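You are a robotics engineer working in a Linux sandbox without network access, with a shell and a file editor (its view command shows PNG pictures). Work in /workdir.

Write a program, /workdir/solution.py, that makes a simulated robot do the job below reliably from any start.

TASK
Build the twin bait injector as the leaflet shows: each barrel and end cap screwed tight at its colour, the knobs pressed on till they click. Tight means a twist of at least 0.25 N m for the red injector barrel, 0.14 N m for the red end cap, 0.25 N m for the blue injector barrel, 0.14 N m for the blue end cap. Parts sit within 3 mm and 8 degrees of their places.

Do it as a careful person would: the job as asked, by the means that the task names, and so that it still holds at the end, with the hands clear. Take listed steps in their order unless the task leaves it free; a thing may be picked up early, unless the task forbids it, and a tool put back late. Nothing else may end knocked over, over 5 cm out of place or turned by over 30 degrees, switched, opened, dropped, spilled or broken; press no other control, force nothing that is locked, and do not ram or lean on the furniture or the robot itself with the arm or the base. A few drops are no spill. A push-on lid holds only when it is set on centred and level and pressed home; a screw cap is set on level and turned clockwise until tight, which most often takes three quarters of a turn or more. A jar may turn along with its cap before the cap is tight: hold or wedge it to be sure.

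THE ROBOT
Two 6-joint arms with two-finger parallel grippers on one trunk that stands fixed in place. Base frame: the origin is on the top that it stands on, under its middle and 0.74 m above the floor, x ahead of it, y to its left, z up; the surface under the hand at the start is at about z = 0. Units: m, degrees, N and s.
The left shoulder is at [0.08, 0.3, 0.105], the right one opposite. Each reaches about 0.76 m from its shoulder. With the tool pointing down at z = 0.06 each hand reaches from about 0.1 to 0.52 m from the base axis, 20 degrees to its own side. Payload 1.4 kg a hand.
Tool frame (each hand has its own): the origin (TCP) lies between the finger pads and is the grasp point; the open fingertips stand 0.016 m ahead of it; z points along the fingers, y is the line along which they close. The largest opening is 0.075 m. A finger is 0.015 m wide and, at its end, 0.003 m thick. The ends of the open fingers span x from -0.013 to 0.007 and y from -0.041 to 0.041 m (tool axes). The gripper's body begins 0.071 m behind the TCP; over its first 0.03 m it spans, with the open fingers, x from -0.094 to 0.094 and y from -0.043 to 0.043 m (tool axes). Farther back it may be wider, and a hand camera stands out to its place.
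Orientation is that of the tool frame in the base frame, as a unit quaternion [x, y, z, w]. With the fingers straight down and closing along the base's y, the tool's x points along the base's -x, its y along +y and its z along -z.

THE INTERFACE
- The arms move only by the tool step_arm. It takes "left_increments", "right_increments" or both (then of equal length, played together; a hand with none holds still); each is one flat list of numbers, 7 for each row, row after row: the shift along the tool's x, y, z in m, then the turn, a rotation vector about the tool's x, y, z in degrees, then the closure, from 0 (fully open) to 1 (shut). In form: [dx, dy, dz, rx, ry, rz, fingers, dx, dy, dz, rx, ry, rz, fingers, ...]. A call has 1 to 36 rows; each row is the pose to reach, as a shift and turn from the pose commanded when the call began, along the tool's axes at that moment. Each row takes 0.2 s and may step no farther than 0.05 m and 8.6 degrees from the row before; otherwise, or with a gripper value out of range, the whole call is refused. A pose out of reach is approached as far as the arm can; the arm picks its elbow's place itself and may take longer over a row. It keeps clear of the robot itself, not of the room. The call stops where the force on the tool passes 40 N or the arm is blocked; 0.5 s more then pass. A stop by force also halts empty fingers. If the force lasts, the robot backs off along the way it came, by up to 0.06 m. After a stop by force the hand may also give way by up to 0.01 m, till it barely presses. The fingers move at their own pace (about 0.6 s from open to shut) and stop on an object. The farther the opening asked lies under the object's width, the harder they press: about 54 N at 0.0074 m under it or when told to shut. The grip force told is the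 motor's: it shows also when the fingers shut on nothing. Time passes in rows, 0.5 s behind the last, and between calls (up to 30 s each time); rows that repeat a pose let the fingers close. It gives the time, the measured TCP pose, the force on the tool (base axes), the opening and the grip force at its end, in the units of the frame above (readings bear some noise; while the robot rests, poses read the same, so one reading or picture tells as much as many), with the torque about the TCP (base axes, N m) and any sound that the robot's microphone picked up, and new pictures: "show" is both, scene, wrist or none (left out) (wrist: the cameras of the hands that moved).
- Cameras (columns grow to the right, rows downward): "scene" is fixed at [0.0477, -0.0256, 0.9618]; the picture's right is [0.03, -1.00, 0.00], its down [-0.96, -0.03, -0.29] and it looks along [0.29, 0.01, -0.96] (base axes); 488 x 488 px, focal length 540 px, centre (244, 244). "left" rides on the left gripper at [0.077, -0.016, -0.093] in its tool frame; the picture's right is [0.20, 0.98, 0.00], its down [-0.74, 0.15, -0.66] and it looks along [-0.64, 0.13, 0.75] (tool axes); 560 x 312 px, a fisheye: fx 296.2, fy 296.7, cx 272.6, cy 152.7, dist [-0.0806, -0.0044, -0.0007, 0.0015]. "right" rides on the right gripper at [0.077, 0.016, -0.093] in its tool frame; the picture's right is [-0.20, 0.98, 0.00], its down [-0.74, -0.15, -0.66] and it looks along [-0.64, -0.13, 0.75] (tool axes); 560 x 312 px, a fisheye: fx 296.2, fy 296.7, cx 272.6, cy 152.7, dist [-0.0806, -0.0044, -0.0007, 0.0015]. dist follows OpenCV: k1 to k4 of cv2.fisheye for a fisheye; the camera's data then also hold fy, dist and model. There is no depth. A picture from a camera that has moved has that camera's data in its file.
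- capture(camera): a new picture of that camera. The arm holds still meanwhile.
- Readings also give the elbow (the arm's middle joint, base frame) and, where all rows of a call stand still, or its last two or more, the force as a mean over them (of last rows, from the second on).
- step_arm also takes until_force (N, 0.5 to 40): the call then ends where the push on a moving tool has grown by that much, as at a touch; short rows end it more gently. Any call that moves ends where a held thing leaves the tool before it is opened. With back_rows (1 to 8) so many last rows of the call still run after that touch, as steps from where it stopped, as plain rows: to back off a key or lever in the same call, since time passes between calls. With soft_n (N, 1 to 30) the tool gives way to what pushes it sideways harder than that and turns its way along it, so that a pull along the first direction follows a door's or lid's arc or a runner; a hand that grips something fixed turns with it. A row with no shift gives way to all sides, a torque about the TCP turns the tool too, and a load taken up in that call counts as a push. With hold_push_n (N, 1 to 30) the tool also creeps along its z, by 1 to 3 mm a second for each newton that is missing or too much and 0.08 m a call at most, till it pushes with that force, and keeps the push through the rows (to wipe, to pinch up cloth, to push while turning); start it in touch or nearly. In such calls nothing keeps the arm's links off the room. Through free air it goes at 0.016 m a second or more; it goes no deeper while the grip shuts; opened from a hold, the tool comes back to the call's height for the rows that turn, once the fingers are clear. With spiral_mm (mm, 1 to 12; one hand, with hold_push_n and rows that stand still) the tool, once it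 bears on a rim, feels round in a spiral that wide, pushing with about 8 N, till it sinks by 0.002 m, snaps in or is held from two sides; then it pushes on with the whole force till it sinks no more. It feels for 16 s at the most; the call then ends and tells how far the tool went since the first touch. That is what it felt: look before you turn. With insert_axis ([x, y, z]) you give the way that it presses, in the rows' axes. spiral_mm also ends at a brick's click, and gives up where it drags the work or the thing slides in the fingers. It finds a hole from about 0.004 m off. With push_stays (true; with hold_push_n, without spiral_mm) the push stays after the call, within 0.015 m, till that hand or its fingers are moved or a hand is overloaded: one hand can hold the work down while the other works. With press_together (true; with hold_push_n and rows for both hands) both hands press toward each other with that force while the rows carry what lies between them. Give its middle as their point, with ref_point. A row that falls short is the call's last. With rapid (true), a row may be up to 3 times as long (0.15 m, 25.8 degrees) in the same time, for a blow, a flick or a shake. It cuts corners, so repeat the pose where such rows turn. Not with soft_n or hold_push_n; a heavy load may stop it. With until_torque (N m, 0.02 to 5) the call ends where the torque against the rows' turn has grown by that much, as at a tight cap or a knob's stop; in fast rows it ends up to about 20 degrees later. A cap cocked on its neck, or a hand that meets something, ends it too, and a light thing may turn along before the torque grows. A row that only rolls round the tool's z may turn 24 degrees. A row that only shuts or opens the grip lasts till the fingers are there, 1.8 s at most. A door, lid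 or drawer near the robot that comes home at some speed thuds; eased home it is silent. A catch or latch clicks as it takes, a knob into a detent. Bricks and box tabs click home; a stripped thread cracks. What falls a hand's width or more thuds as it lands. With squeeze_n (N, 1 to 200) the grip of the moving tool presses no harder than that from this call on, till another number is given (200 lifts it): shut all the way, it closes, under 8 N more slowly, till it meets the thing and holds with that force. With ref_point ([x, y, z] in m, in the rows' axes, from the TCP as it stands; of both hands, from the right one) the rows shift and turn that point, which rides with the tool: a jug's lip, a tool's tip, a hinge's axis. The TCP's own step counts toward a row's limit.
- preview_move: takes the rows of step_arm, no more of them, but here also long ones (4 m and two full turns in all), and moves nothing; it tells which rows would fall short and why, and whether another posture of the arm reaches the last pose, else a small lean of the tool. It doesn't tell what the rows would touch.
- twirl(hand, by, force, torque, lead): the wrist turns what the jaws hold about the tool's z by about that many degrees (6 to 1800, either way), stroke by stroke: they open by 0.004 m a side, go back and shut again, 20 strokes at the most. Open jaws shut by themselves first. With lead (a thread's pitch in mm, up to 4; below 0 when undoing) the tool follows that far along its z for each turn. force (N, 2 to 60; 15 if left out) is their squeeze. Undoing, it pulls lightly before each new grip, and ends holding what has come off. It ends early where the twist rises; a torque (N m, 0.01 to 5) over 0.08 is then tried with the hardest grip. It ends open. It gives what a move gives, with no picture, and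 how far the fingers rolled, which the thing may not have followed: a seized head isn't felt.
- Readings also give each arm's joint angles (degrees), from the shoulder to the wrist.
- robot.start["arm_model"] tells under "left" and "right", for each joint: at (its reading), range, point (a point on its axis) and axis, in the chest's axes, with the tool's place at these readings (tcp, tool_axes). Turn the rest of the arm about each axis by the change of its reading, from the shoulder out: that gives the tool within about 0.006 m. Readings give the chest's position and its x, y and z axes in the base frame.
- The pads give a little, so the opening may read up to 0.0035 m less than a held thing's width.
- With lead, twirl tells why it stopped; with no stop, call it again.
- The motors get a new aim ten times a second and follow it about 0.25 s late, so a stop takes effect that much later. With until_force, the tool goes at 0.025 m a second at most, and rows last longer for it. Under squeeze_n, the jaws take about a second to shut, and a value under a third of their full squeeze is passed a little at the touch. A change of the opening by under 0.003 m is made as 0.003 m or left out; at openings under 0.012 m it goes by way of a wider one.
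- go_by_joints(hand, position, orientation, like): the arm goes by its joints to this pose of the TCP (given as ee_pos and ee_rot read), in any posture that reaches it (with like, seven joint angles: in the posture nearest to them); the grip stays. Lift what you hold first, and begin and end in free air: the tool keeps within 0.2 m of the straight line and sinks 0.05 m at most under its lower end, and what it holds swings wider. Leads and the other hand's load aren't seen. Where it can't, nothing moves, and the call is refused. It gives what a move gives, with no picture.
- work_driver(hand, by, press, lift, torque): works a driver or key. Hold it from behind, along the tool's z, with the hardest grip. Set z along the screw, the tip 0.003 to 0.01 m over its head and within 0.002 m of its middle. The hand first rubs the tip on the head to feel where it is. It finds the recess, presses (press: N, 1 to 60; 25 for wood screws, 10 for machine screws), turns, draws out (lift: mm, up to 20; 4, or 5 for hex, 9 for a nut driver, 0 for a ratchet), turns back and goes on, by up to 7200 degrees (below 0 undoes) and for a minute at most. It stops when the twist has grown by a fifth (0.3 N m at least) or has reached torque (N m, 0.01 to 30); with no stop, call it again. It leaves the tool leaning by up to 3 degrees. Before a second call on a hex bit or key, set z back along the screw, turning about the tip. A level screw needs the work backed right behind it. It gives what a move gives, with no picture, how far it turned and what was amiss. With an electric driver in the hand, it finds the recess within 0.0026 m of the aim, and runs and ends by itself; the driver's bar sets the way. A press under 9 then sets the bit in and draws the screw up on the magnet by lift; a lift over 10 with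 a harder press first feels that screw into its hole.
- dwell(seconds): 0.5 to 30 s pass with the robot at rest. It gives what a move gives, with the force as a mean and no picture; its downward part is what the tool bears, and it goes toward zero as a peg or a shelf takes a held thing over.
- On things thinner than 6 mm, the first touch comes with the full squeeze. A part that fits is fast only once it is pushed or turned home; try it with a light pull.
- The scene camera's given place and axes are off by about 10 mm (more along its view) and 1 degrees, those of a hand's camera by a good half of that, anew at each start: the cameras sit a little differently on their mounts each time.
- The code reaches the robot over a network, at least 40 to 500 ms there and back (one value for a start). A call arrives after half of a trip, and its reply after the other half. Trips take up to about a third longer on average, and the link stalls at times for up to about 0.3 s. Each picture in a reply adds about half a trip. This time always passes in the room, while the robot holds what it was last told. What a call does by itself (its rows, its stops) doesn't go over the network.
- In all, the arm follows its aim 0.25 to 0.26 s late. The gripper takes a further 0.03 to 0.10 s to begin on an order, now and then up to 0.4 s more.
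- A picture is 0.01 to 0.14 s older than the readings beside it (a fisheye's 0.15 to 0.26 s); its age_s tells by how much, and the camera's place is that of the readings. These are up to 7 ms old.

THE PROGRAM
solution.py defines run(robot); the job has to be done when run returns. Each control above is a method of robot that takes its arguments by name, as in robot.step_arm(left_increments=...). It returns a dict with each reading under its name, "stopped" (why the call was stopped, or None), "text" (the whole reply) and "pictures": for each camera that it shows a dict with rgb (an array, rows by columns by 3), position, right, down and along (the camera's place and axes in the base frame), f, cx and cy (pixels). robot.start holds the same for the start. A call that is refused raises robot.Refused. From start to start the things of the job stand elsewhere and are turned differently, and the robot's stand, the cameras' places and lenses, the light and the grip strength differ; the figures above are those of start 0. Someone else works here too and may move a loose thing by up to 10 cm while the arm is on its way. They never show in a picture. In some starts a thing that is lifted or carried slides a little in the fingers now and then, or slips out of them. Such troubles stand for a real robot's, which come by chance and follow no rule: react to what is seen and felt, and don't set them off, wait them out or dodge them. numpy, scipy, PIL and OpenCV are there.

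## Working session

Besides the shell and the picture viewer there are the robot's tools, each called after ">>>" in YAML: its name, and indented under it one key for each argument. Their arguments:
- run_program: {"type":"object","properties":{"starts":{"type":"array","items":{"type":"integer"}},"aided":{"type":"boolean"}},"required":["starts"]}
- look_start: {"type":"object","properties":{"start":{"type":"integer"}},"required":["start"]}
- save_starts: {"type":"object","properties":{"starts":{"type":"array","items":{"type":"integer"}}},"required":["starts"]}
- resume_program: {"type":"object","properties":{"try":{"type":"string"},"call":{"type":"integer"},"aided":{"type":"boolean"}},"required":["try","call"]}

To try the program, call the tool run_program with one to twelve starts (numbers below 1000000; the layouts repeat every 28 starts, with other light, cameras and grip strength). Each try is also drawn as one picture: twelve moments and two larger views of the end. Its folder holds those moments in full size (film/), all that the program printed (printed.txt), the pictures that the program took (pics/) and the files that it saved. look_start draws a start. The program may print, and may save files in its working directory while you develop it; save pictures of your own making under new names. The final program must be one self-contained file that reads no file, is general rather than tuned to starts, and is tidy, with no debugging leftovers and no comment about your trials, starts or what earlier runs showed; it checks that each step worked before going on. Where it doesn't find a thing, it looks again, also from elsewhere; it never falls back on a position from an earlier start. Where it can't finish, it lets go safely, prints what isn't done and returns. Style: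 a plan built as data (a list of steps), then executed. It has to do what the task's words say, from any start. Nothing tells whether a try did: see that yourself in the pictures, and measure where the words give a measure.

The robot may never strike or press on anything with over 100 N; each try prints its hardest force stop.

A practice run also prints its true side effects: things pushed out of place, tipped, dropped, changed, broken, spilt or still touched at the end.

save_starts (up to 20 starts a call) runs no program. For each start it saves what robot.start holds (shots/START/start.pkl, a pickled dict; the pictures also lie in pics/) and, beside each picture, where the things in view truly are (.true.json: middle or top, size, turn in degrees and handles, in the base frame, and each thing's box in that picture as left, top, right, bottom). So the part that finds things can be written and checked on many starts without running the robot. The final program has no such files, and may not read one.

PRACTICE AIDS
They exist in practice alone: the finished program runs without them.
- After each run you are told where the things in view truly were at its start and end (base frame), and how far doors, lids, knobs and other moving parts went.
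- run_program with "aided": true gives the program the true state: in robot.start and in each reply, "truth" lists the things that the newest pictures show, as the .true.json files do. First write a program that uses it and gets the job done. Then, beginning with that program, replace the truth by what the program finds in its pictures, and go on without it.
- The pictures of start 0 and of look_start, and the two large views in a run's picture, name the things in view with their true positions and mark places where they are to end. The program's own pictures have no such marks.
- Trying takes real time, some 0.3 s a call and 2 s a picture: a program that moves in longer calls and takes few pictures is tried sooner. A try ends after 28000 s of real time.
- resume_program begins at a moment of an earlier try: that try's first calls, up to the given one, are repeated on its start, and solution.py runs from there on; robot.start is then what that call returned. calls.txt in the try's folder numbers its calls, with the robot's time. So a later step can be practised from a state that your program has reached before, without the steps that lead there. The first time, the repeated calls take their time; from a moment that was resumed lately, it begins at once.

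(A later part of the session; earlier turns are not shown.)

```bash
cd /workdir; cat src/g_arm.py src/f_room.py
```

```text
# ---------------------------------------------------------------- moving an arm

OPEN = 75.0
STIFFNESS = np.radians([80, 80, 80, 10, 10, 10])
LAG = np.array([0.42, 1.0, 0.92, 0.72, 0.6, 0.54])
RUN_IN = np.array([0.7, 1.3, -0.7, 0.7, -0.7, 0.7])
SWINGING = np.array([True, False, False, False, True, True])
SHOULDER = np.eye(6)[1]
FINGERTIPS = np.array([0, 0, 15.0])
HIGH_POSTURES = np.array([[0, 85, 60], [-20, 100, 60], [15, 60, 70], [-25, 90, 30], [10, 70, 30]], float)


class Arm:
    """One arm, commanded by its joint angles.

    The joints are soft and have friction, so the aim that the motors hold is tracked apart from
    the reading q, and runs ahead of the wanted path by the lag that the friction causes.
    """

    def __init__(self, robot, name, calibration):
        self.robot, self.name, self.side, self.calibration = robot, name, SIDES[name], calibration
        self.read(robot.start)
        self.aim, self.opening = self.q.copy(), OPEN
        self.trim = np.array([0.13, 0, -0.3, 0, -0.05, 0.04])
        self.held = self.grip = self.held_width = self.gains = self.mate = None
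        self.tracked = False

    def read(self, reply):
        """Takes the joint angles from a reply, sharpened by the finer readings of tool and elbow."""
        told = {key: np.array(reply[f"{self.name}_{key}"]) for key in ("joint angles", "ee_pos", "ee_rot", "elbow")}
        q = (told["joint angles"][[0, 1, 3, 4, 5, 6]] - [0, 0, 0, 0, 90, 0]) * [-self.side, 1, 1, 1, self.side, self.side]
        tool = frame(Rotation.from_quat(told["ee_rot"]).as_matrix(), told["ee_pos"] * 1000)
        frames = chain(self.side, q + 0.01 * np.vstack([np.zeros(6), np.eye(6)]))
        misfit = np.hstack([untwist(inv(tool) @ frames[-1]) / [0.12, 0.12, 0.12, 0.06, 0.06, 0.06],
                            (frames[2][:, :3, 3] - told["elbow"] * 1000) / 0.15])
        slope = (misfit[1:] - misfit[0]) / 0.01
        self.q = q - np.linalg.solve(slope @ slope.T + np.eye(6) / 0.05 ** 2, slope @ misfit[0])
        self.width = reply[f"{self.name}_gripper_width"] * 1000
        self.force, self.reply = reply[f"{self.name}_grasp_force"], reply

    @property
    def tool(self):
        return self.calibration.tool(self.name, self.q, self.aim - self.q)

    def joints(self, tool):
        return self.calibration.joints(self.name, tool)

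    def play(self, aims, **options):
        """Sends joint aims, a fifth of a second apart; steps that are too long are split."""
        rows, last = [], self.aim
        for aim in aims:
            step = untwist(inv(forward(self.side, last)) @ forward(self.side, aim))
            count = int(max(norm(step[:3]) / 44, norm(step[3:]) / 8, np.abs(aim - last).max() / 12)) + 1
            rows += [last + (aim - last) * (k + 1) / count for k in range(count)]
            last = aim
        for first in range(0, len(rows), 36):
            batch = np.array(rows[first:first + 36])
            steps = untwist(inv(forward(self.side, self.aim)) @ forward(self.side, batch)) / [1000, 1000, 1000, 1, 1, 1]
            increments = np.column_stack([steps, np.full(len(batch), 1 - self.opening / OPEN)])
            self.read(self.robot.step_arm(**{f"{self.name}_increments": increments.ravel().tolist()}, **options))
            self.aim = batch[-1]
            reason = self.reply["stopped"]
            if reason:
                self.lose_track(self.reply)
                raise (Slip if "left the tool" in reason else Resistance if "torque grew" in reason else Failure)(reason)
            if "out of reach" in self.reply["text"]:
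                log("   (short)", self.reply["text"].split("out of reach")[1][:150])
                self.aim, self.tracked = self.q.copy(), False
                raise Failure(f"the {self.name} arm fell short")

    def check_free(self):
        """In free air the joints come to rest near their aims."""
        if np.max(np.abs(self.aim - self.q) - LAG) > 2.0:
            log("   (strain)", self.name, self.aim - self.q)
        if np.max(np.abs(self.aim - self.q) - LAG) > 3.5:
            raise Failure(f"the {self.name} hand is held up by something")

    def lose_track(self, reply):
        """After a stop the motors of both arms aim at about where they are."""
        for arm in (self, self.mate):
            arm.read(reply)
            arm.aim, arm.tracked = arm.q.copy(), False

    def retrack(self):
        """Makes the motors' aim known again, if it is not, by a short move in free air."""
        if not self.tracked:
            tool = forward(self.side, self.aim)
            self.read(self.robot.go_by_joints(hand=self.name, position=(tool[:3, 3] / 1000).tolist(),
                                              orientation=Rotation.from_matrix(tool[:3, :3]).as_quat().tolist()))
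            self.tracked = True

    def jaws(self, opening, squeeze=None):
        self.opening = float(np.clip(opening, 0, OPEN))
        for _ in range(4):
            with suppress(Slip):
                return self.play([self.aim] * 2, **({"squeeze_n": squeeze} if squeeze else {}))
            log("   (jaws slip)", self.width)

    def still_holds(self):
        self.jaws(self.opening)
        return self.width > max(self.held_width - 4, self.opening + 0.4)

    def loading(self, q, force, torque=(0, 0, 0), point=(0, 0, 8)):
        """The extra aim that makes the arm exert a torque, and a force at a point of the tool's frame."""
        q = q + self.calibration.joint_error(self.name, q, 0.0, self.calibration.state)
        point = apply(forward(self.side, q), point)
        return joint_torques(self.side, q, point, np.asarray(force, float), np.asarray(torque, float)) / STIFFNESS

    def lead(self, path):
        """The aims that drag the joints along a path against their friction."""
        aims, reached, sense = [], self.q.copy(), np.zeros(6)
        for q, ahead in zip(path, list(path[1:]) + [path[-1]]):
            moving = np.abs(ahead - reached) > 0.12
            sense = np.where(moving, np.sign(ahead - reached), sense)
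            reached = np.where(moving, ahead, reached)
            aims.append(q + sense * LAG)
        return np.array(aims)

    def follow(self, path, rest=4, force=(0, 0, 0), **options):
        """Moves through joint readings while it exerts a force, and comes to rest."""
        if not len(path) or joint_room(np.array(path)).min() <= min(joint_room(self.q) - 1, 0):
            raise NoWay(f"out of the {self.name} arm's reach")
        aims = list(self.lead(path) + self.loading(np.array(path), force))
        self.play(aims + aims[-1:] * rest, **options)

    def line(self, tool, step=8.0):
        """Joint readings along the straight line to a tool pose, slower toward its end."""
        start = self.tool
        spin = untwist(inv(start) @ tool)[3:]
        count = int(max(norm(tool[:3, 3] - start[:3, 3]) / step, norm(spin) * 1.6 / step)) + 2
        share = np.sin(np.linspace(0, 1.35, count + 1)[1:, None]) / np.sin(1.35)
        poses = start @ twist(share * [0, 0, 0, *spin])
        poses[:, :3, 3] += share * (tool[:3, 3] - start[:3, 3])
        return self.joints(poses)

    def glide(self, tool, step=8.0, rest=4, push=0.0):
        self.follow(self.line(tool, step), rest, -push * UP)

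    def arc(self, point):
        """How a point of the tool's frame moves for one degree of the shoulder alone."""
        shoulder = chain(self.side, self.q)[1]
        return np.radians(np.cross(shoulder[:3, 1], apply(self.tool, point) - shoulder[:3, 3]))

    def settle(self, tool, within, tries, above=0.0, point=FINGERTIPS):
        """Comes to rest so far above a pose that the shoulder alone can lower a point to its place in it.

        The joints stick and slip, but end alike if each takes the same short run. That run is
        repeated, by the joints that are off, until the point is within the given distance.
        """
        goal, running = self.joints(tool) + SHOULDER * above / self.arc(point)[2], np.ones(6, bool)
        if not joint_room(np.array([goal, goal - RUN_IN])).min() > 0:
            raise NoWay(f"out of the {self.name} arm's reach")
        for _ in range(tries):
            lag = np.sign(RUN_IN) * LAG
            back, end = goal - RUN_IN - lag, goal + lag + self.trim
            rows = [np.where(SHOULDER, back, self.q), back, back, back, *np.linspace(end - RUN_IN, end, 4), *[end] * 4]
            self.play(np.where(running, rows, self.aim))
            self.check_free()
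            self.trim = np.clip(self.trim + 0.4 * running * (goal - self.joints(self.tool)), -0.5, 0.5)
            error, arc = apply(self.tool, point) - apply(tool, point), self.arc(point)
            outward, across, _ = apply(rz(-self.q[0]), error - arc * error[2] / arc[2])
            log("  settle", np.array([outward, across, error[2] - above]), self.trim)
            running = np.where(SWINGING, abs(across) > within, abs(outward) > within or abs(error[2] - above) > 1.3)
            if not running.any():
                return

    def dip(self, depth, point=FINGERTIPS):
        """Lowers a point by the shoulder alone, with the other joints braced for a light touch."""
        braced = np.where(SWINGING, self.aim, self.q + self.loading(self.q, -2.5 * UP))
        aims = [np.where(SHOULDER, self.q + LAG - share * depth / self.arc(point)[2], braced) for share in (0.3, 0.65, 1)]
        self.play(aims + aims[-1:] * 4)

    def hoist(self, height):
        """Lifts the fingertips a little by the shoulder alone."""
        self.play([np.where(SHOULDER, self.q - LAG + height / self.arc(FINGERTIPS)[2], self.aim)] * 4)

    def raised(self, tool, rise):
        """The pose so much higher, leaning outward as far as the arm needs to reach it."""
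        outward = rz(heading(tool[:3, 3] - [60, 300 * self.side, 0]))
        pivot = shift(*tool[:3, 3]) @ outward
        poses = shift(z=rise) @ pivot @ ry(-np.arange(0, 60, 2.0)) @ inv(pivot) @ tool
        room = joint_room(self.joints(poses))
        return poses[np.argmax(np.minimum(room, 2.5))]

    def rise(self, height, step=10.0, rest=0):
        """Goes straight up to a height of the tool, leaning outward where it has to."""
        tool = self.tool
        rises = np.linspace(0, height - tool[2, 3], int(max(height - tool[2, 3], 0) / step) + 3)[1:]
        if rises[-1] > 1:
            path = self.joints(np.array([self.raised(tool, rise) for rise in rises]))
            self.follow(path[np.cumprod(joint_room(path) > 0) > 0], rest)

    def cloud(self):
        """Points on the hand and on what it holds, in the tool's frame."""
        if self.held:
            return np.vstack([hand_cloud(self.side, self.width), apply(self.grip, self.held.kind.skin)])
        return hand_cloud(self.side, self.opening)

    def hand(self):
        """The shapes of the hand, for what they hide from the other camera."""
        return [(BODIES[self.side], self.tool)] + fingers_at(self.tool, self.width)

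    def keep_out(self):
        """The space around and above this arm that the other arm stays out of."""
        frames = chain(self.side, self.q)
        return [(shape, shift(z=500) @ frames[link]) for link, shape in KEEP_OUT.items()]

    def body(self, q, cloud):
        """Points on hand and arm at each of these joint readings; those of the arm a little too low."""
        return np.concatenate([apply(self.calibration.tool(self.name, q), cloud), link_cloud(self.side, q) - 6 * UP], -2)

    def room(self, q, cloud, obstacles, headroom):
        return obstacles.clearance(self.body(q, cloud), headroom)

    def route(self, goal, obstacles):
        """Joint readings that lead to the goal through free air, by way of raised postures if need be.

        Points of the hand that seem to touch something already are excused at first.
        """
        def high(q, posture, share):
            return q + share * (np.array([q[0], *posture, q[4] / 2, q[5]]) - q)

        cloud, ends = self.cloud(), np.array([self.q, goal])
        if joint_room(goal) <= 0:
            raise NoWay(f"out of the {self.name} arm's reach")
        routes = [[]] + [[high(ends.mean(0), posture, share)] for posture in HIGH_POSTURES for share in (0.3, 0.6, 1)]
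        routes += [[high(ends[0], posture, first), high(ends[1], posture, second)] for posture in HIGH_POSTURES
                   for first in (0.3, 0.6, 1) for second in (0.3, 0.6, 1)]
        paths = sorted((self.paced([ends[0], *vias, ends[1]]) for vias in routes), key=len)
        start = self.body(self.q, cloud)
        caught = start[:, 2] < obstacles.height(start, 1) + 1
        for headroom, margin in ((22, 16), (12, 11), (6, 7), (3, 4)):
            for path in paths:
                dense = np.concatenate([np.linspace(a, b, 3)[1:] for a, b in zip([self.q, *path], path)])
                places = forward(self.side, dense)[:, :3, 3]
                gone, to_go = (norm(places - places[k]) + 2 * norm(dense - dense[k]) for k in (0, -1))
                care, points = ramp(np.minimum(gone, to_go), 10, 70), self.body(dense, cloud)
                points[np.ix_(gone < 70, caught)] += 2000 * UP
                room = obstacles.clearance(points, (headroom * care)[:, None])
                if np.all(room >= margin * care - 0.5) and joint_room(dense).min() > min(joint_room(ends).min() - 1, 2):
                    return path
        raise NoWay(f"no free way for the {self.name} arm")

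    def paced(self, vias):
        """Rows through the via points that start and end gently."""
        fine = np.concatenate([np.linspace(a, b, 21)[1:] for a, b in zip(vias, vias[1:])])
        fine = np.vstack([vias[0], fine])
        poses = forward(self.side, fine)
        steps = untwist(inv(poses[:-1]) @ poses[1:])
        effort = np.max([norm(steps[:, :3]) / 40, norm(steps[:, 3:]) / 7.4, np.abs(np.diff(fine, axis=0)).max(1) / 10], 0)
        effort = np.concatenate([[0], np.cumsum(effort + 1e-6)])
        pace = np.ones(int(effort[-1] + 2.5))
        pace[0], pace[-2:] = 0.5, (0.6, 0.25)
        marks = np.cumsum(pace) / pace.sum() * effort[-1]
        return np.column_stack([np.interp(marks, effort, column) for column in fine.T])

    def travel(self, goal, obstacles, rest=4):
        self.retrack()
        path = self.route(goal, obstacles)
        self.follow(np.clip(path, LOWER + 0.01, UPPER - 0.01), rest)
        self.check_free()

    def picture(self):
        picture = self.robot.capture(camera=self.name)["pictures"][self.name]
        return Shot(picture, self.name, self.aim, self.width, np.ones(3) if self.gains is None else self.gains)


# ---------------------------------------------------------------- keeping clear


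class Obstacles:
    """A height map of the table top, widened by each of several margins."""
    MARGINS = (0, 1, 2, 4, 7, 11, 16)
    STEP = 0.05

    def __init__(self, things, clutter, widened=True):
        heights = clutter.copy()
        for shape, pose in things:
            for solid in shape.solids:
                self.draw(heights, apply(pose, solid) - [*CORNER, 0])
        self.maps = [np.ceil(heights / self.STEP).astype(np.uint16)]
        for step in np.diff(self.MARGINS) if widened else ():
            disc = norm(np.moveaxis(np.indices((2 * step + 1,) * 2), 0, -1) - step) < step + 0.3
            self.maps.append(cv2.dilate(self.maps[-1], disc.astype(np.uint8)))

    def draw(self, heights, corners):
        low = np.clip(corners[:, :2].min(0).astype(int), 0, EXTENT - 1)
        high = np.clip(corners[:, :2].max(0).astype(int) + 2, 1, EXTENT)
        patch = heights[low[0]:high[0], low[1]:high[1]]
        cells = np.argwhere(np.ones(patch.shape)) + low
        outline = ConvexHull(corners[:, :2]).equations
        inside = (cells @ outline[:, :2].T + outline[:, 2]).max(1) < 0.3
        roofs = np.unique(ConvexHull(corners).equations.round(4), axis=0)
        roofs = roofs[roofs[:, 2] > 0.02]
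        top = (-(cells @ roofs[:, :2].T + roofs[:, 3] - 0.4) / roofs[:, 2]).min(1)
        np.maximum(patch, (np.minimum(top, corners[:, 2].max()) * inside).reshape(patch.shape), out=patch)

    def cells(self, points):
        x, y = (np.clip(points[..., axis] - CORNER[axis] + 0.5, 0, EXTENT[axis] - 1).astype(np.int32)
                for axis in (0, 1))
        return x * EXTENT[1] + y

    def height(self, points, margin=0):
        return self.maps[self.MARGINS.index(margin)].ravel()[self.cells(points)] * self.STEP

    def distances(self, height):
        """For each place of the grid, the distance to the nearest thing that is at least so high."""
        free = (self.height(GRID) < height).astype(np.uint8)
        return np.minimum(cv2.distanceTransform(free, cv2.DIST_L2, 5), 1000) * CELL

    def clearance(self, clouds, headroom):
        """The sideways room of each cloud of points, when lowered by the headroom; -1 where it has none."""
        cells, z = self.cells(clouds).ravel(), (clouds[..., 2] - headroom).ravel() / self.STEP
        room, close = np.full(len(clouds), float(self.MARGINS[-1])), np.arange(len(cells))
        for heights, less in zip(self.maps[::-1], self.MARGINS[-2::-1] + (-1,)):
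            close = close[z[close] < heights.ravel()[cells[close]]]
            room[close // clouds.shape[1]] = less
        return room


def hand_cloud(side, opening):
    jaw = FINGER_SKIN + [0, opening / 2, 0]
    return np.vstack([jaw, jaw * [1, -1, 1], BODY_SKIN[side]])


def link_cloud(side, q):
    frames = chain(side, q)
    return np.concatenate([apply(frames[link], points) for link, points in LINK_SKINS.items()], -2)
```

```bash
cd /workdir; cat src/h_parts.py src/b_shapes.py
```

```text
# ---------------------------------------------------------------- the parts


class Kind:
    """What parts of one sort share: their shape, their tilt when lying, and how far their colour can be trusted."""

    def __init__(self, name, shape, lying=None, round=True, symmetric=False, matt=1.0):
        self.name, self.shape, self.round, self.symmetric, self.matt = name, shape, round, symmetric, matt
        self.rests = np.array([0, 180] + ([lying] if lying else []))
        self.skin = skin(shape.solids, 4.0)
        self.height = shape.corners[:, 2].max()
        core = thinned((shape.points - 0.9 * shape.outward)[norm(shape.one - shape.two) > 0], shape.radius / (3 if round else 7))
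        self.core = core[shape.distance(core) > -2]
        self.rim = thinned(shape.corners, 5.0)

    def flipped(self, pose):
        return pose @ shift(z=self.height) @ rx(180)

    def tidy(self, pose):
        """The same pose with a round part's y axis level, and a symmetric part's top up."""
        if self.symmetric and pose[2, 2] < 0:
            pose = self.flipped(pose)
        if self.round:
            pose = shift(*pose[:3, 3]) @ rz(heading(pose[:3, 2])) @ ry(angle_between(pose[:3, 2], UP))
        return pose

    def levelled(self, pose):
        """The pose made exactly upright or upside down, if it nearly is."""
        if abs(pose[2, 2]) < 0.997:
            return pose
        return about(apply(pose, self.shape.centre), turning(pose[:3, 2], np.sign(pose[2, 2]) * UP)) @ pose

    def motion(self, before, after):
        """The least motion that takes the part from one pose to another that it looks the same in."""
        spin = turning(before[:3, 2], after[:3, 2]) if self.round else after @ inv(before)
        middles = [apply(pose, self.shape.centre) for pose in (before, after)]
        return frame(spin[:3, :3], middles[1]) @ shift(*-middles[0])


KINDS = {
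    "insert": Kind("insert", INSERT, 68), "ring": Kind("ring", RING, symmetric=True), "rod": Kind("rod", ROD, 94, matt=0.4),
    "knob": Kind("knob", KNOB, 90), "brace": Kind("brace", BRACE, round=False, symmetric=True),
    "link": Kind("link", LINK, round=False, symmetric=True),
    **{f"{colour} barrel": Kind("barrel", barrel_shape(colour), 94) for colour in ("red", "blue")},
    **{f"{colour} cap": Kind("cap", cap_shape(colour)) for colour in ("red", "blue")}}


def shots_of(point, shots, most):
    """The shots that show a point best."""
    showing = [shot for shot in shots if sample(shot.mask, shot.pixels(point)[None])[0] > 0.5]
    return sorted(showing, key=lambda shot: norm(shot.camera[:3, 3] - point))[:most]


def coverage(kind, poses, shots):
    """How much of the part, at each of the poses, falls on its colour; what is hidden counts half."""
    points, total = apply(poses, kind.core).astype(np.float32), 0.0
    for shot in shots:
        uv = shot.pixels(points)
        total = total + np.mean(sample(shot.mask, uv) * (sample(shot.layer(kind.shape.colour), uv) - 0.5), -1)
    return 0.5 + total / len(shots)


def spill(kind, pose, shots):
    """How much of the rim just outside the part has its colour too."""
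    coloured = area = 0.0
    for shot in shots:
        inside = shot.silhouette([(kind.shape, pose)])
        rim = (cv2.dilate(inside, np.ones((9, 9))) - cv2.dilate(inside, np.ones((3, 3)))) * (shot.mask > 0)
        coloured, area = coloured + np.sum(rim * shot.layer(kind.shape.colour)) / 255, area + rim.sum()
    return coloured / (area + 1)


def hole_votes(kind, pose, shots, end, around):
    """Votes for a small hole in the top (end 1) or the bottom (end -1), and none in the other end."""
    for height, facing in ((0, -1), (kind.height, 1)):
        for shot in shots:
            if facing * pose[:3, 2] @ unit(shot.camera[:3, 3] - pose[:3, 3]) > 0.35:
                middle, face = (np.median(shot.colours(shot.pixels(apply(pose, circle(r, height)))), 0) for r in (1.2, around))
                yield end * facing * (2 * ramp(norm(middle - face) / norm(face), 0.15, 0.45) - 1)


def collar_votes(kind, pose, shots):
    """Votes for a barrel's collar being nearer to its bottom than to its top."""
    for shot in shots:
        across = unit(np.cross(UP, apply(inv(pose), shot.camera[:3, 3])))
        for side in (17.9, -17.9):
            uv = shot.pixels(apply(pose, side * across + np.array([[31, 33, 35], [54, 52, 50]])[..., None] * UP))
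            lower, upper = sample(shot.layer(kind.shape.colour), uv).mean(1)
            yield (lower - upper) * sample(shot.mask, uv).min()


def right_way_up(kind, pose, shots):
    """The evidence, from -1 to 1, that the part's ends are not the other way round."""
    if kind.name == "barrel":
        return np.clip(sum(collar_votes(kind, pose, shots)), -1, 1)
    holes = {"knob": (-1, 5.6), "cap": (1, 12)}
    return np.clip(sum(hole_votes(kind, pose, shots, *holes[kind.name])), -1, 1) if kind.name in holes else 0.0


def gap_below(kind, poses, ground):
    points = apply(poses, kind.rim)
    return np.min(points[..., 2] - ground.height(points), -1)


def guess_poses(kind, place, shots, ground):
    """Resting poses near a place in which the part covers its colour best, the likeliest first."""
    random, centre, size = np.random.default_rng(0), kind.shape.centre, kind.shape.radius
    if kind.round:
        turns = [ry(0), ry(180)] * 2 + [rz(yaw + tilt) @ ry(tilt) for yaw in range(0, 360, 60) for tilt in (50, 80, 100)]
    else:
        turns = [rz(yaw) @ rx(roll) for roll in (0, 0, 90) for yaw in range(0, 180, 20)]
    poses = shift(*place) @ np.array(turns)
    poses[:, 2, 3] -= gap_below(kind, poses @ shift(*-centre), ground)
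    for scale in np.geomspace(1, 0.08, 14):
        steps = random.normal(size=(len(poses), 9, 6)) * scale * [*[3 + size / 5] * 3, *[12 if kind.round else 4] * 2, 12]
        steps[:, 0], steps[:, 1:5, 3:], steps[:2, :, 3:] = 0, 0, 0
        tries = poses[:, None] @ twist(steps)
        tries[:, 3:7, 2, 3] -= gap_below(kind, tries[:, 3:7] @ shift(*-centre), ground)
        scores = coverage(kind, tries @ shift(*-centre), shots)
        scores -= 0.01 * np.maximum(np.abs(gap_below(kind, tries @ shift(*-centre), ground)) - 1.5, 0)
        poses, best = tries[np.arange(len(tries)), scores.argmax(1)], scores.max(1)
    return [(best[k], poses[k] @ shift(*-centre)) for k in np.argsort(-best)]


def identify(kind, place, shots, others, ground, known=()):
    """The poses that a part near a place may have, each with its merit, the best first."""
    guesses, starts, axis = guess_poses(kind, place, shots, ground), [], 2 if kind.round else 0
    for score, pose in sorted(guesses, key=lambda guess: abs(guess[1][2, 2]) < 0.9999):
        if score > guesses[0][0] - 0.06 and all(abs(pose[:3, axis] @ other[:3, axis]) < 0.92 for other in starts):
            starts.append(pose)
    fits = [fit_pose(kind.shape, pose, shots, others, (3, 3, 3, 15, 15, 15), (5, 4, 3, 2, 1.5)) for pose in [*known, *starts]]
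    if not kind.symmetric:
        fits += [fit_pose(kind.shape, kind.flipped(pose), shots, others, (3, 3, 3, 12, 12, 12), (4, 3, 2, 1.5))
                 for pose, _ in sorted(fits, key=lambda fit: -fit[1])[:5]]
    merits = [share * (1.05 - 0.55 * kind.matt) + kind.matt * (coverage(kind, pose, shots) - 0.5 - spill(kind, pose, shots) / 4)
              - 0.01 * max(abs(gap_below(kind, pose, ground)) - 2, 0) + 0.08 * right_way_up(kind, pose, shots)
              - 0.05 * ramp(np.abs(angle_between(pose[:3, 2], UP) - kind.rests).min(), 4, 12) for pose, share in fits]
    return [(merits[k], kind.tidy(fits[k][0])) for k in np.argsort(merits)[::-1]]


def seek_part(kind, shots, others, ground, allowed):
    """The best fit of a part at the places that have most of its colour."""
    blur = kind.shape.radius / 2.5 / CELL
    tint = allowed * np.max([cv2.GaussianBlur(floor_map(shots, kind.shape.colour, z), (0, 0), blur) for z in (10, 22, 33)], 0)
    best, least = (0.0, None), max(0.4 * tint.max(), 0.08)
    for _ in range(4):
        if tint.max() < least or best[0] > 0.6:
            break
        place = np.append(GRID[np.unravel_index(tint.argmax(), tint.shape)], 18)
        tint[norm(GRID - place[:2]) < kind.shape.radius + 8] = 0
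        showing = shots_of(place, shots, 4)
        if showing:
            best = max(best, identify(kind, place, showing, others, ground)[0], key=lambda fit: fit[0])
    return best


class Part:
    """One part of the injector: where it lies, its seat in the block's frame, and the parts that it goes onto."""

    def __init__(self, name, kind, side, seat, home=None, guides=()):
        self.name, self.kind, self.side, self.seat, self.home = name, KINDS[kind], side, seat, home
        self.guides = guides
        self.pose = self.fitted = None
        self.handled = False

    @property
    def centre(self):
        return apply(self.pose, self.kind.shape.centre)


def parts_list():
    parts = []
    for colour, side in (("red", "left"), ("blue", "right")):
        x, inner = -BOSS_X * SIDES[side], 38 * SIDES[side]
        parts += [Part(f"{colour} barrel", f"{colour} barrel", side, shift(x, 0, 37.6)),
                  Part(f"{colour} cap", f"{colour} cap", side, shift(x, 0, 113.4), guides=[f"rod at {colour}"]),
                  Part(f"ring at {colour}", "ring", side, shift(x, 0, BODY_TOP), shift(-inner, -35, 21)),
                  Part(f"rod at {colour}", "rod", side, shift(x, 0, 57.2), shift(inner, 88, BOARD_TOP), [f"{colour} barrel"])]
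    parts += [Part("brace", "brace", "left", shift(z=79.8), shift(0, -92, 20), ["red barrel", "blue barrel"]),
              Part("link", "link", "right", shift(z=149.2), shift(0, -92, 20), ["rod at red", "rod at blue"])]
    for colour, side in (("red", "left"), ("blue", "right")):
        x = -BOSS_X * SIDES[side]
        parts += [Part(f"insert at {colour}", "insert", side, shift(x, 0, 37.8)),
                  Part(f"knob at {colour}", "knob", side, shift(x, 0, 157.2), guides=[f"rod at {colour}"])]
    return {part.name: part for part in parts}


# ---------------------------------------------------------------- shapes


def circle(radius, z, x=0.0, y=0.0):
    count = 48 if radius > 10 else 32 if radius > 4 else 16
    angle = np.arange(count) * 2 * np.pi / count
    radius = radius / np.sqrt(np.cos(np.pi / count))
    return np.stack([x + radius * np.cos(angle), y + radius * np.sin(angle), np.full(count, float(z))], 1)


def rectangle(x0, x1, y0, y1, z):
    return np.array([[x0, y0, z], [x1, y0, z], [x1, y1, z], [x0, y1, z]], float)


def box(x0, x1, y0, y1, z0, z1):
    return np.vstack([rectangle(x0, x1, y0, y1, z0), rectangle(x0, x1, y0, y1, z1)])


def lathe(*profile, x=0.0, y=0.0):
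    """A convex body of revolution from (radius, height) pairs."""
    widest = max(radius for radius, _ in profile)
    return np.vstack([circle(widest, z) * [radius / widest, radius / widest, 1] for radius, z in profile]) + [x, y, 0]


def cylinder(radius, z0, z1, x=0.0, y=0.0):
    return lathe((radius, z0), (radius, z1), x=x, y=y)


def along(a, b, spacing):
    count = max(1, round(norm(b - a) / spacing))
    return a + (b - a) * ((np.arange(count) + 0.5) / count)[:, None]


class Shape:
    """Convex solids, and the edges by which a camera knows them.

    Loops are further edges on a top (+1) or bottom (-1) face, such as the rim of a hole or a
    painted patch, each with the colour that it encloses if that is a dependable one.
    """

    def __init__(self, solids, colour=None, loops=(), edged=None, spacing=3.0):
        self.solids, self.colour = solids, colour
        self.corners = np.vstack(solids)
        self.centre = (self.corners.min(0) + self.corners.max(0)) / 2
        self.radius = norm(self.corners - self.centre).max()
        hulls = [ConvexHull(solid) for solid in solids]
        planes = [np.unique(hull.equations.round(5), axis=0) for hull in hulls]
        self.planes = np.vstack(planes)
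        self.triangles = np.vstack([hull.points[hull.simplices] for hull in hulls])
        self.first_plane = np.cumsum([0] + [len(p) for p in planes[:-1]])
        edges = []
        for hull in hulls[:edged]:
            for face, others in enumerate(hull.neighbors):
                for corner, other in enumerate(others):
                    one, two = hull.equations[face, :3], hull.equations[other, :3]
                    if other > face and one @ two < 0.9999:
                        a, b = hull.points[np.delete(hull.simplices[face], corner)]
                        edges.append((a, b, one, two, one + two, one @ two < 0.9, ""))
        for loop, facing, inside in loops:
            for a, b in zip(loop, np.roll(loop, -1, 0)):
                edges.append((a, b, facing * UP, facing * UP, np.cross(b - a, UP), True, inside))
        samples = [(point, unit(b - a), one, two, unit(out), sharp, inside)
                   for a, b, one, two, out, sharp, inside in edges for point in along(a, b, spacing)]
        if samples:
            self.points, self.tangents, self.one, self.two, self.outward, self.sharp, self.inside = (
                np.array(column) for column in zip(*samples))

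    def distance(self, points):
        """No more than the distance of the points from the shape; below zero inside it."""
        heights = points @ self.planes[:, :3].T + self.planes[:, 3]
        return np.maximum.reduceat(heights, self.first_plane, axis=-1).min(-1)

    def hides(self, points, eye, grow=0.0, start=0.0):
        """Whether the lines from the points to the eye pass through the shape."""
        height = points @ self.planes[:, :3].T + self.planes[:, 3] - grow
        slope = (eye - points) @ self.planes[:, :3].T
        crossing = -height / np.where(np.abs(slope) < 1e-9, 1e-9, slope)
        enter = np.maximum.reduceat(np.where(slope < -1e-9, crossing, -np.inf), self.first_plane, axis=1)
        leave = np.minimum.reduceat(np.where(slope < -1e-9, np.inf, crossing), self.first_plane, axis=1)
        return (np.maximum(enter, start) < np.minimum(leave, 1)).any(1)


BOSS_X, BOSS_TOP, BODY_TOP, BOARD_TOP, INSERT_TOP = 34.25, 48.0, 33.2, 12.0, 57.0

BLOCK = Shape(
    [box(-80, 80, -49.9, 49.9, 0, 9.6), box(-58.5, 58.5, -24.25, 24.25, 0, BODY_TOP), box(-6, 6, -44, 0, 14, 27),
     cylinder(12, 30, BOSS_TOP, x=-BOSS_X), cylinder(12, 30, BOSS_TOP, x=BOSS_X)],
    "grey",
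    [(rectangle(-80, 80, -49.9, 49.9, 9.6), 1, "off table"), (rectangle(-58.5, 58.5, -24.25, 24.25, BODY_TOP), 1, ""),
     (rectangle(-57.8, -27.85, -46.3, -30.4, 10.7), 1, "red patch"),
     (rectangle(27.85, 57.8, -46.3, -30.4, 10.7), 1, "blue patch"),
     (circle(6.15, BOSS_TOP, x=-BOSS_X), 1, ""), (circle(6.15, BOSS_TOP, x=BOSS_X), 1, "")],
    edged=0, spacing=4.0)


def board_shape(side):
    """A parts board with its pegs, sockets and rests."""
    inner, outer = 38 * side, -38 * side
    fittings = [(17, 19, inner, 88), (9, 24, inner, -35), (3, 18, inner, 26),
                (11.5, 24, outer, 88), (16, 18, outer, 26), (15, 21, outer, -35), (11.6, 22.5, outer, -35)]
    return Shape([box(-75, 75, -117.5, 117.5, 0, BOARD_TOP), box(-45, 45, -100, -84, 0, 20)]
                 + [cylinder(radius, 0, top, x, y) for radius, top, x, y in fittings], "off table",
                 [(rectangle(-75, 75, -117.5, 117.5, BOARD_TOP), 1, "off table")], edged=0, spacing=6.0)


SLAB = Shape([box(-75, 75, -117.5, 117.5, 0, BOARD_TOP), box(-45, 45, -100, -84, 0, 20)], edged=0)


def sockets_shape(side):
    return Shape([cylinder(17, 12, 19, 38 * side, 88), cylinder(9, 12, 24, 38 * side, -35)], "black", edged=0)


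BLOCK_MARKS = [Shape([box(-6, 6, -44, -24, 14, 27)], "brass", edged=0),
               Shape([box(-58, -28, -46, -30, 9, 11)], "red", edged=0), Shape([box(28, 58, -46, -30, 9, 11)], "blue", edged=0)]
SOCKETS = {name: sockets_shape(side) for name, side in SIDES.items()}
CARD = np.array([(0, 210, 0), (0, -210, 0), (150, -210, 280), (150, 210, 280)], float)
LEAFLET = Shape([np.vstack([CARD, CARD[:2] + [205, 0, 0]])], "off table", [(CARD, 1, "off table")], edged=0, spacing=10.0)
MAST = Shape([cylinder(60, 0, 600), box(-20, 120, 240, 360, 0, 150), box(-20, 120, -360, -240, 0, 150)], edged=0)


def barrel_shape(colour):
    return Shape([cylinder(16.35, 0, 85), cylinder(19.2, 29.6, 41.7)], colour,
                 [(circle(13, 85), 1, ""), (circle(14.6, 0), -1, "")])


def cap_shape(colour):
    return Shape([cylinder(20.8, 0.4, 16)], colour, [(circle(6.5, 16), 1, ""), (circle(17.5, 0.4), -1, "")])


INSERT = Shape([cylinder(8.9, 11, 18.9), lathe((3.9, 0), (4.9, 1.1), (4.9, 12))], "brass",
               [(circle(2.25, 19), 1, "")], spacing=2.0)
RING = Shape([cylinder(18, 0.4, 4)], "orange", [(circle(12.9, 4), 1, ""), (circle(12.9, 0.4), -1, "")])
ROD = Shape([cylinder(12.5, 0, 12), cylinder(5.9, 11, 91.8), cylinder(2.95, 91, 109.5)], "pale")
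KNOB = Shape([lathe((7, 0), (12, 5), (12, 17), (8, 21))], "black", [(circle(4, 0), -1, "")], spacing=2.0)
BRACE = Shape([np.vstack([cylinder(22, 0, 8, x=x) for x in (-34, 34)])], "dark",
              [(circle(17.15, z, x=x), facing, "") for x in (-34, 34) for z, facing in ((8, 1), (0, -1))])
LINK = Shape([box(-46, 46, -9.9, 9.9, 0, 8)], "pale",
             [(circle(3.8, z, x=x), facing, "") for x in (-34, 34) for z, facing in ((8, 1), (0, -1))])

# The finger on the tool's +y side with the jaws shut: its outline as the camera sees it, and its two halves.
FINGER_OUTLINE = np.array([(-53.2, 2.75, -38.2), (-25.65, 0.7, -8), (-5.14, -0.02, 14.87), (5.71, 0.28, 15.61),
                           (6.45, 2.83, 15.89), (6.71, 7.62, -12.11), (6.75, 23.4, -50)])
FINGER_TIP = np.array([(-5.2, 0, 15.5), (6.4, 0, 15.9), (-5.2, 2.9, 15.5), (6.5, 2.9, 15.9),
                       (-29.5, 0.7, -12), (6.7, 0.3, -12), (-29.5, 7.6, -12), (6.7, 7.6, -12)])
FINGER_ROOT = np.vstack([FINGER_TIP[4:], [(-60, 3.3, -45.7), (-60, 22, -45.7), (6.8, 23.4, -50),
                                          (-93, 4, -62), (-93, 27, -62), (-93, 4, -72), (-93, 27, -72),
                                          (6.8, 3, -72), (6.8, 27, -72)]])
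FINGERS = {side: Shape([FINGER_TIP * [1, side, 1], FINGER_ROOT * [1, side, 1]], edged=0) for side in (1, -1)}


def fingers_at(tool, opening):
    return [(shape, tool @ shift(y=side * opening / 2)) for side, shape in FINGERS.items()]


def gripper_body(side):
    """The gripper without its fingers, with its camera and that camera's stalk, a little oversize."""
    return [box(-96, 9, -47, 47, -103, -69), cylinder(34, -200, -100, x=-44),
            box(68, 108, -18 * side - 20, -18 * side + 20, -127, -86),
            np.vstack([box(-15, -10, -14, 14, -150, -118), box(75, 80, -18 * side - 10, -18 * side + 10, -125, -100)])]


def thinned(points, spacing):
    return points[np.unique((points / spacing).round(), axis=0, return_index=True)[1]]


def skin(solids, spacing):
    """Points on the surfaces of convex solids."""
    points = []
    for solid in solids:
        hull = ConvexHull(solid)
        points += [solid[hull.vertices]]
        for a, b, c in solid[hull.simplices]:
            count = int(np.ceil(2 * max(norm(b - a), norm(c - a), norm(c - b)) / spacing))
            u, v = np.indices((count + 1, count + 1)).reshape(2, -1, 1) / count
            points.append((a + u * (b - a) + v * (c - a))[(u + v)[:, 0] <= 1])
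    return thinned(np.vstack(points), spacing)


FINGER_SKIN = np.vstack([FINGER_TIP, skin([FINGER_TIP], 3.5), FINGER_ROOT, skin([FINGER_ROOT], 9)])
BODY_SKIN = {side: skin(gripper_body(side), 13) for side in (1, -1)}
BODIES = {side: Shape(gripper_body(side), edged=0) for side in (1, -1)}
KEEP_OUT = {1: Shape([box(-70, 70, -70, 70, 0, 264)], edged=0), 2: Shape([box(-40, 300, -70, 70, -20, 110)], edged=0),
            3: Shape([box(-75, 115, -75, 75, -130, 50)], edged=0),
            6: Shape([box(-132, 140, -82, 82, -280, -60), box(-50, 50, -65, 65, -60, 20)], edged=0)}
LINK_SKINS = {2: skin([box(20, 245, -36, 36, 20, 96)], 30), 3: skin([box(-42, 80, -42, 42, -112, 36)], 25)}
```

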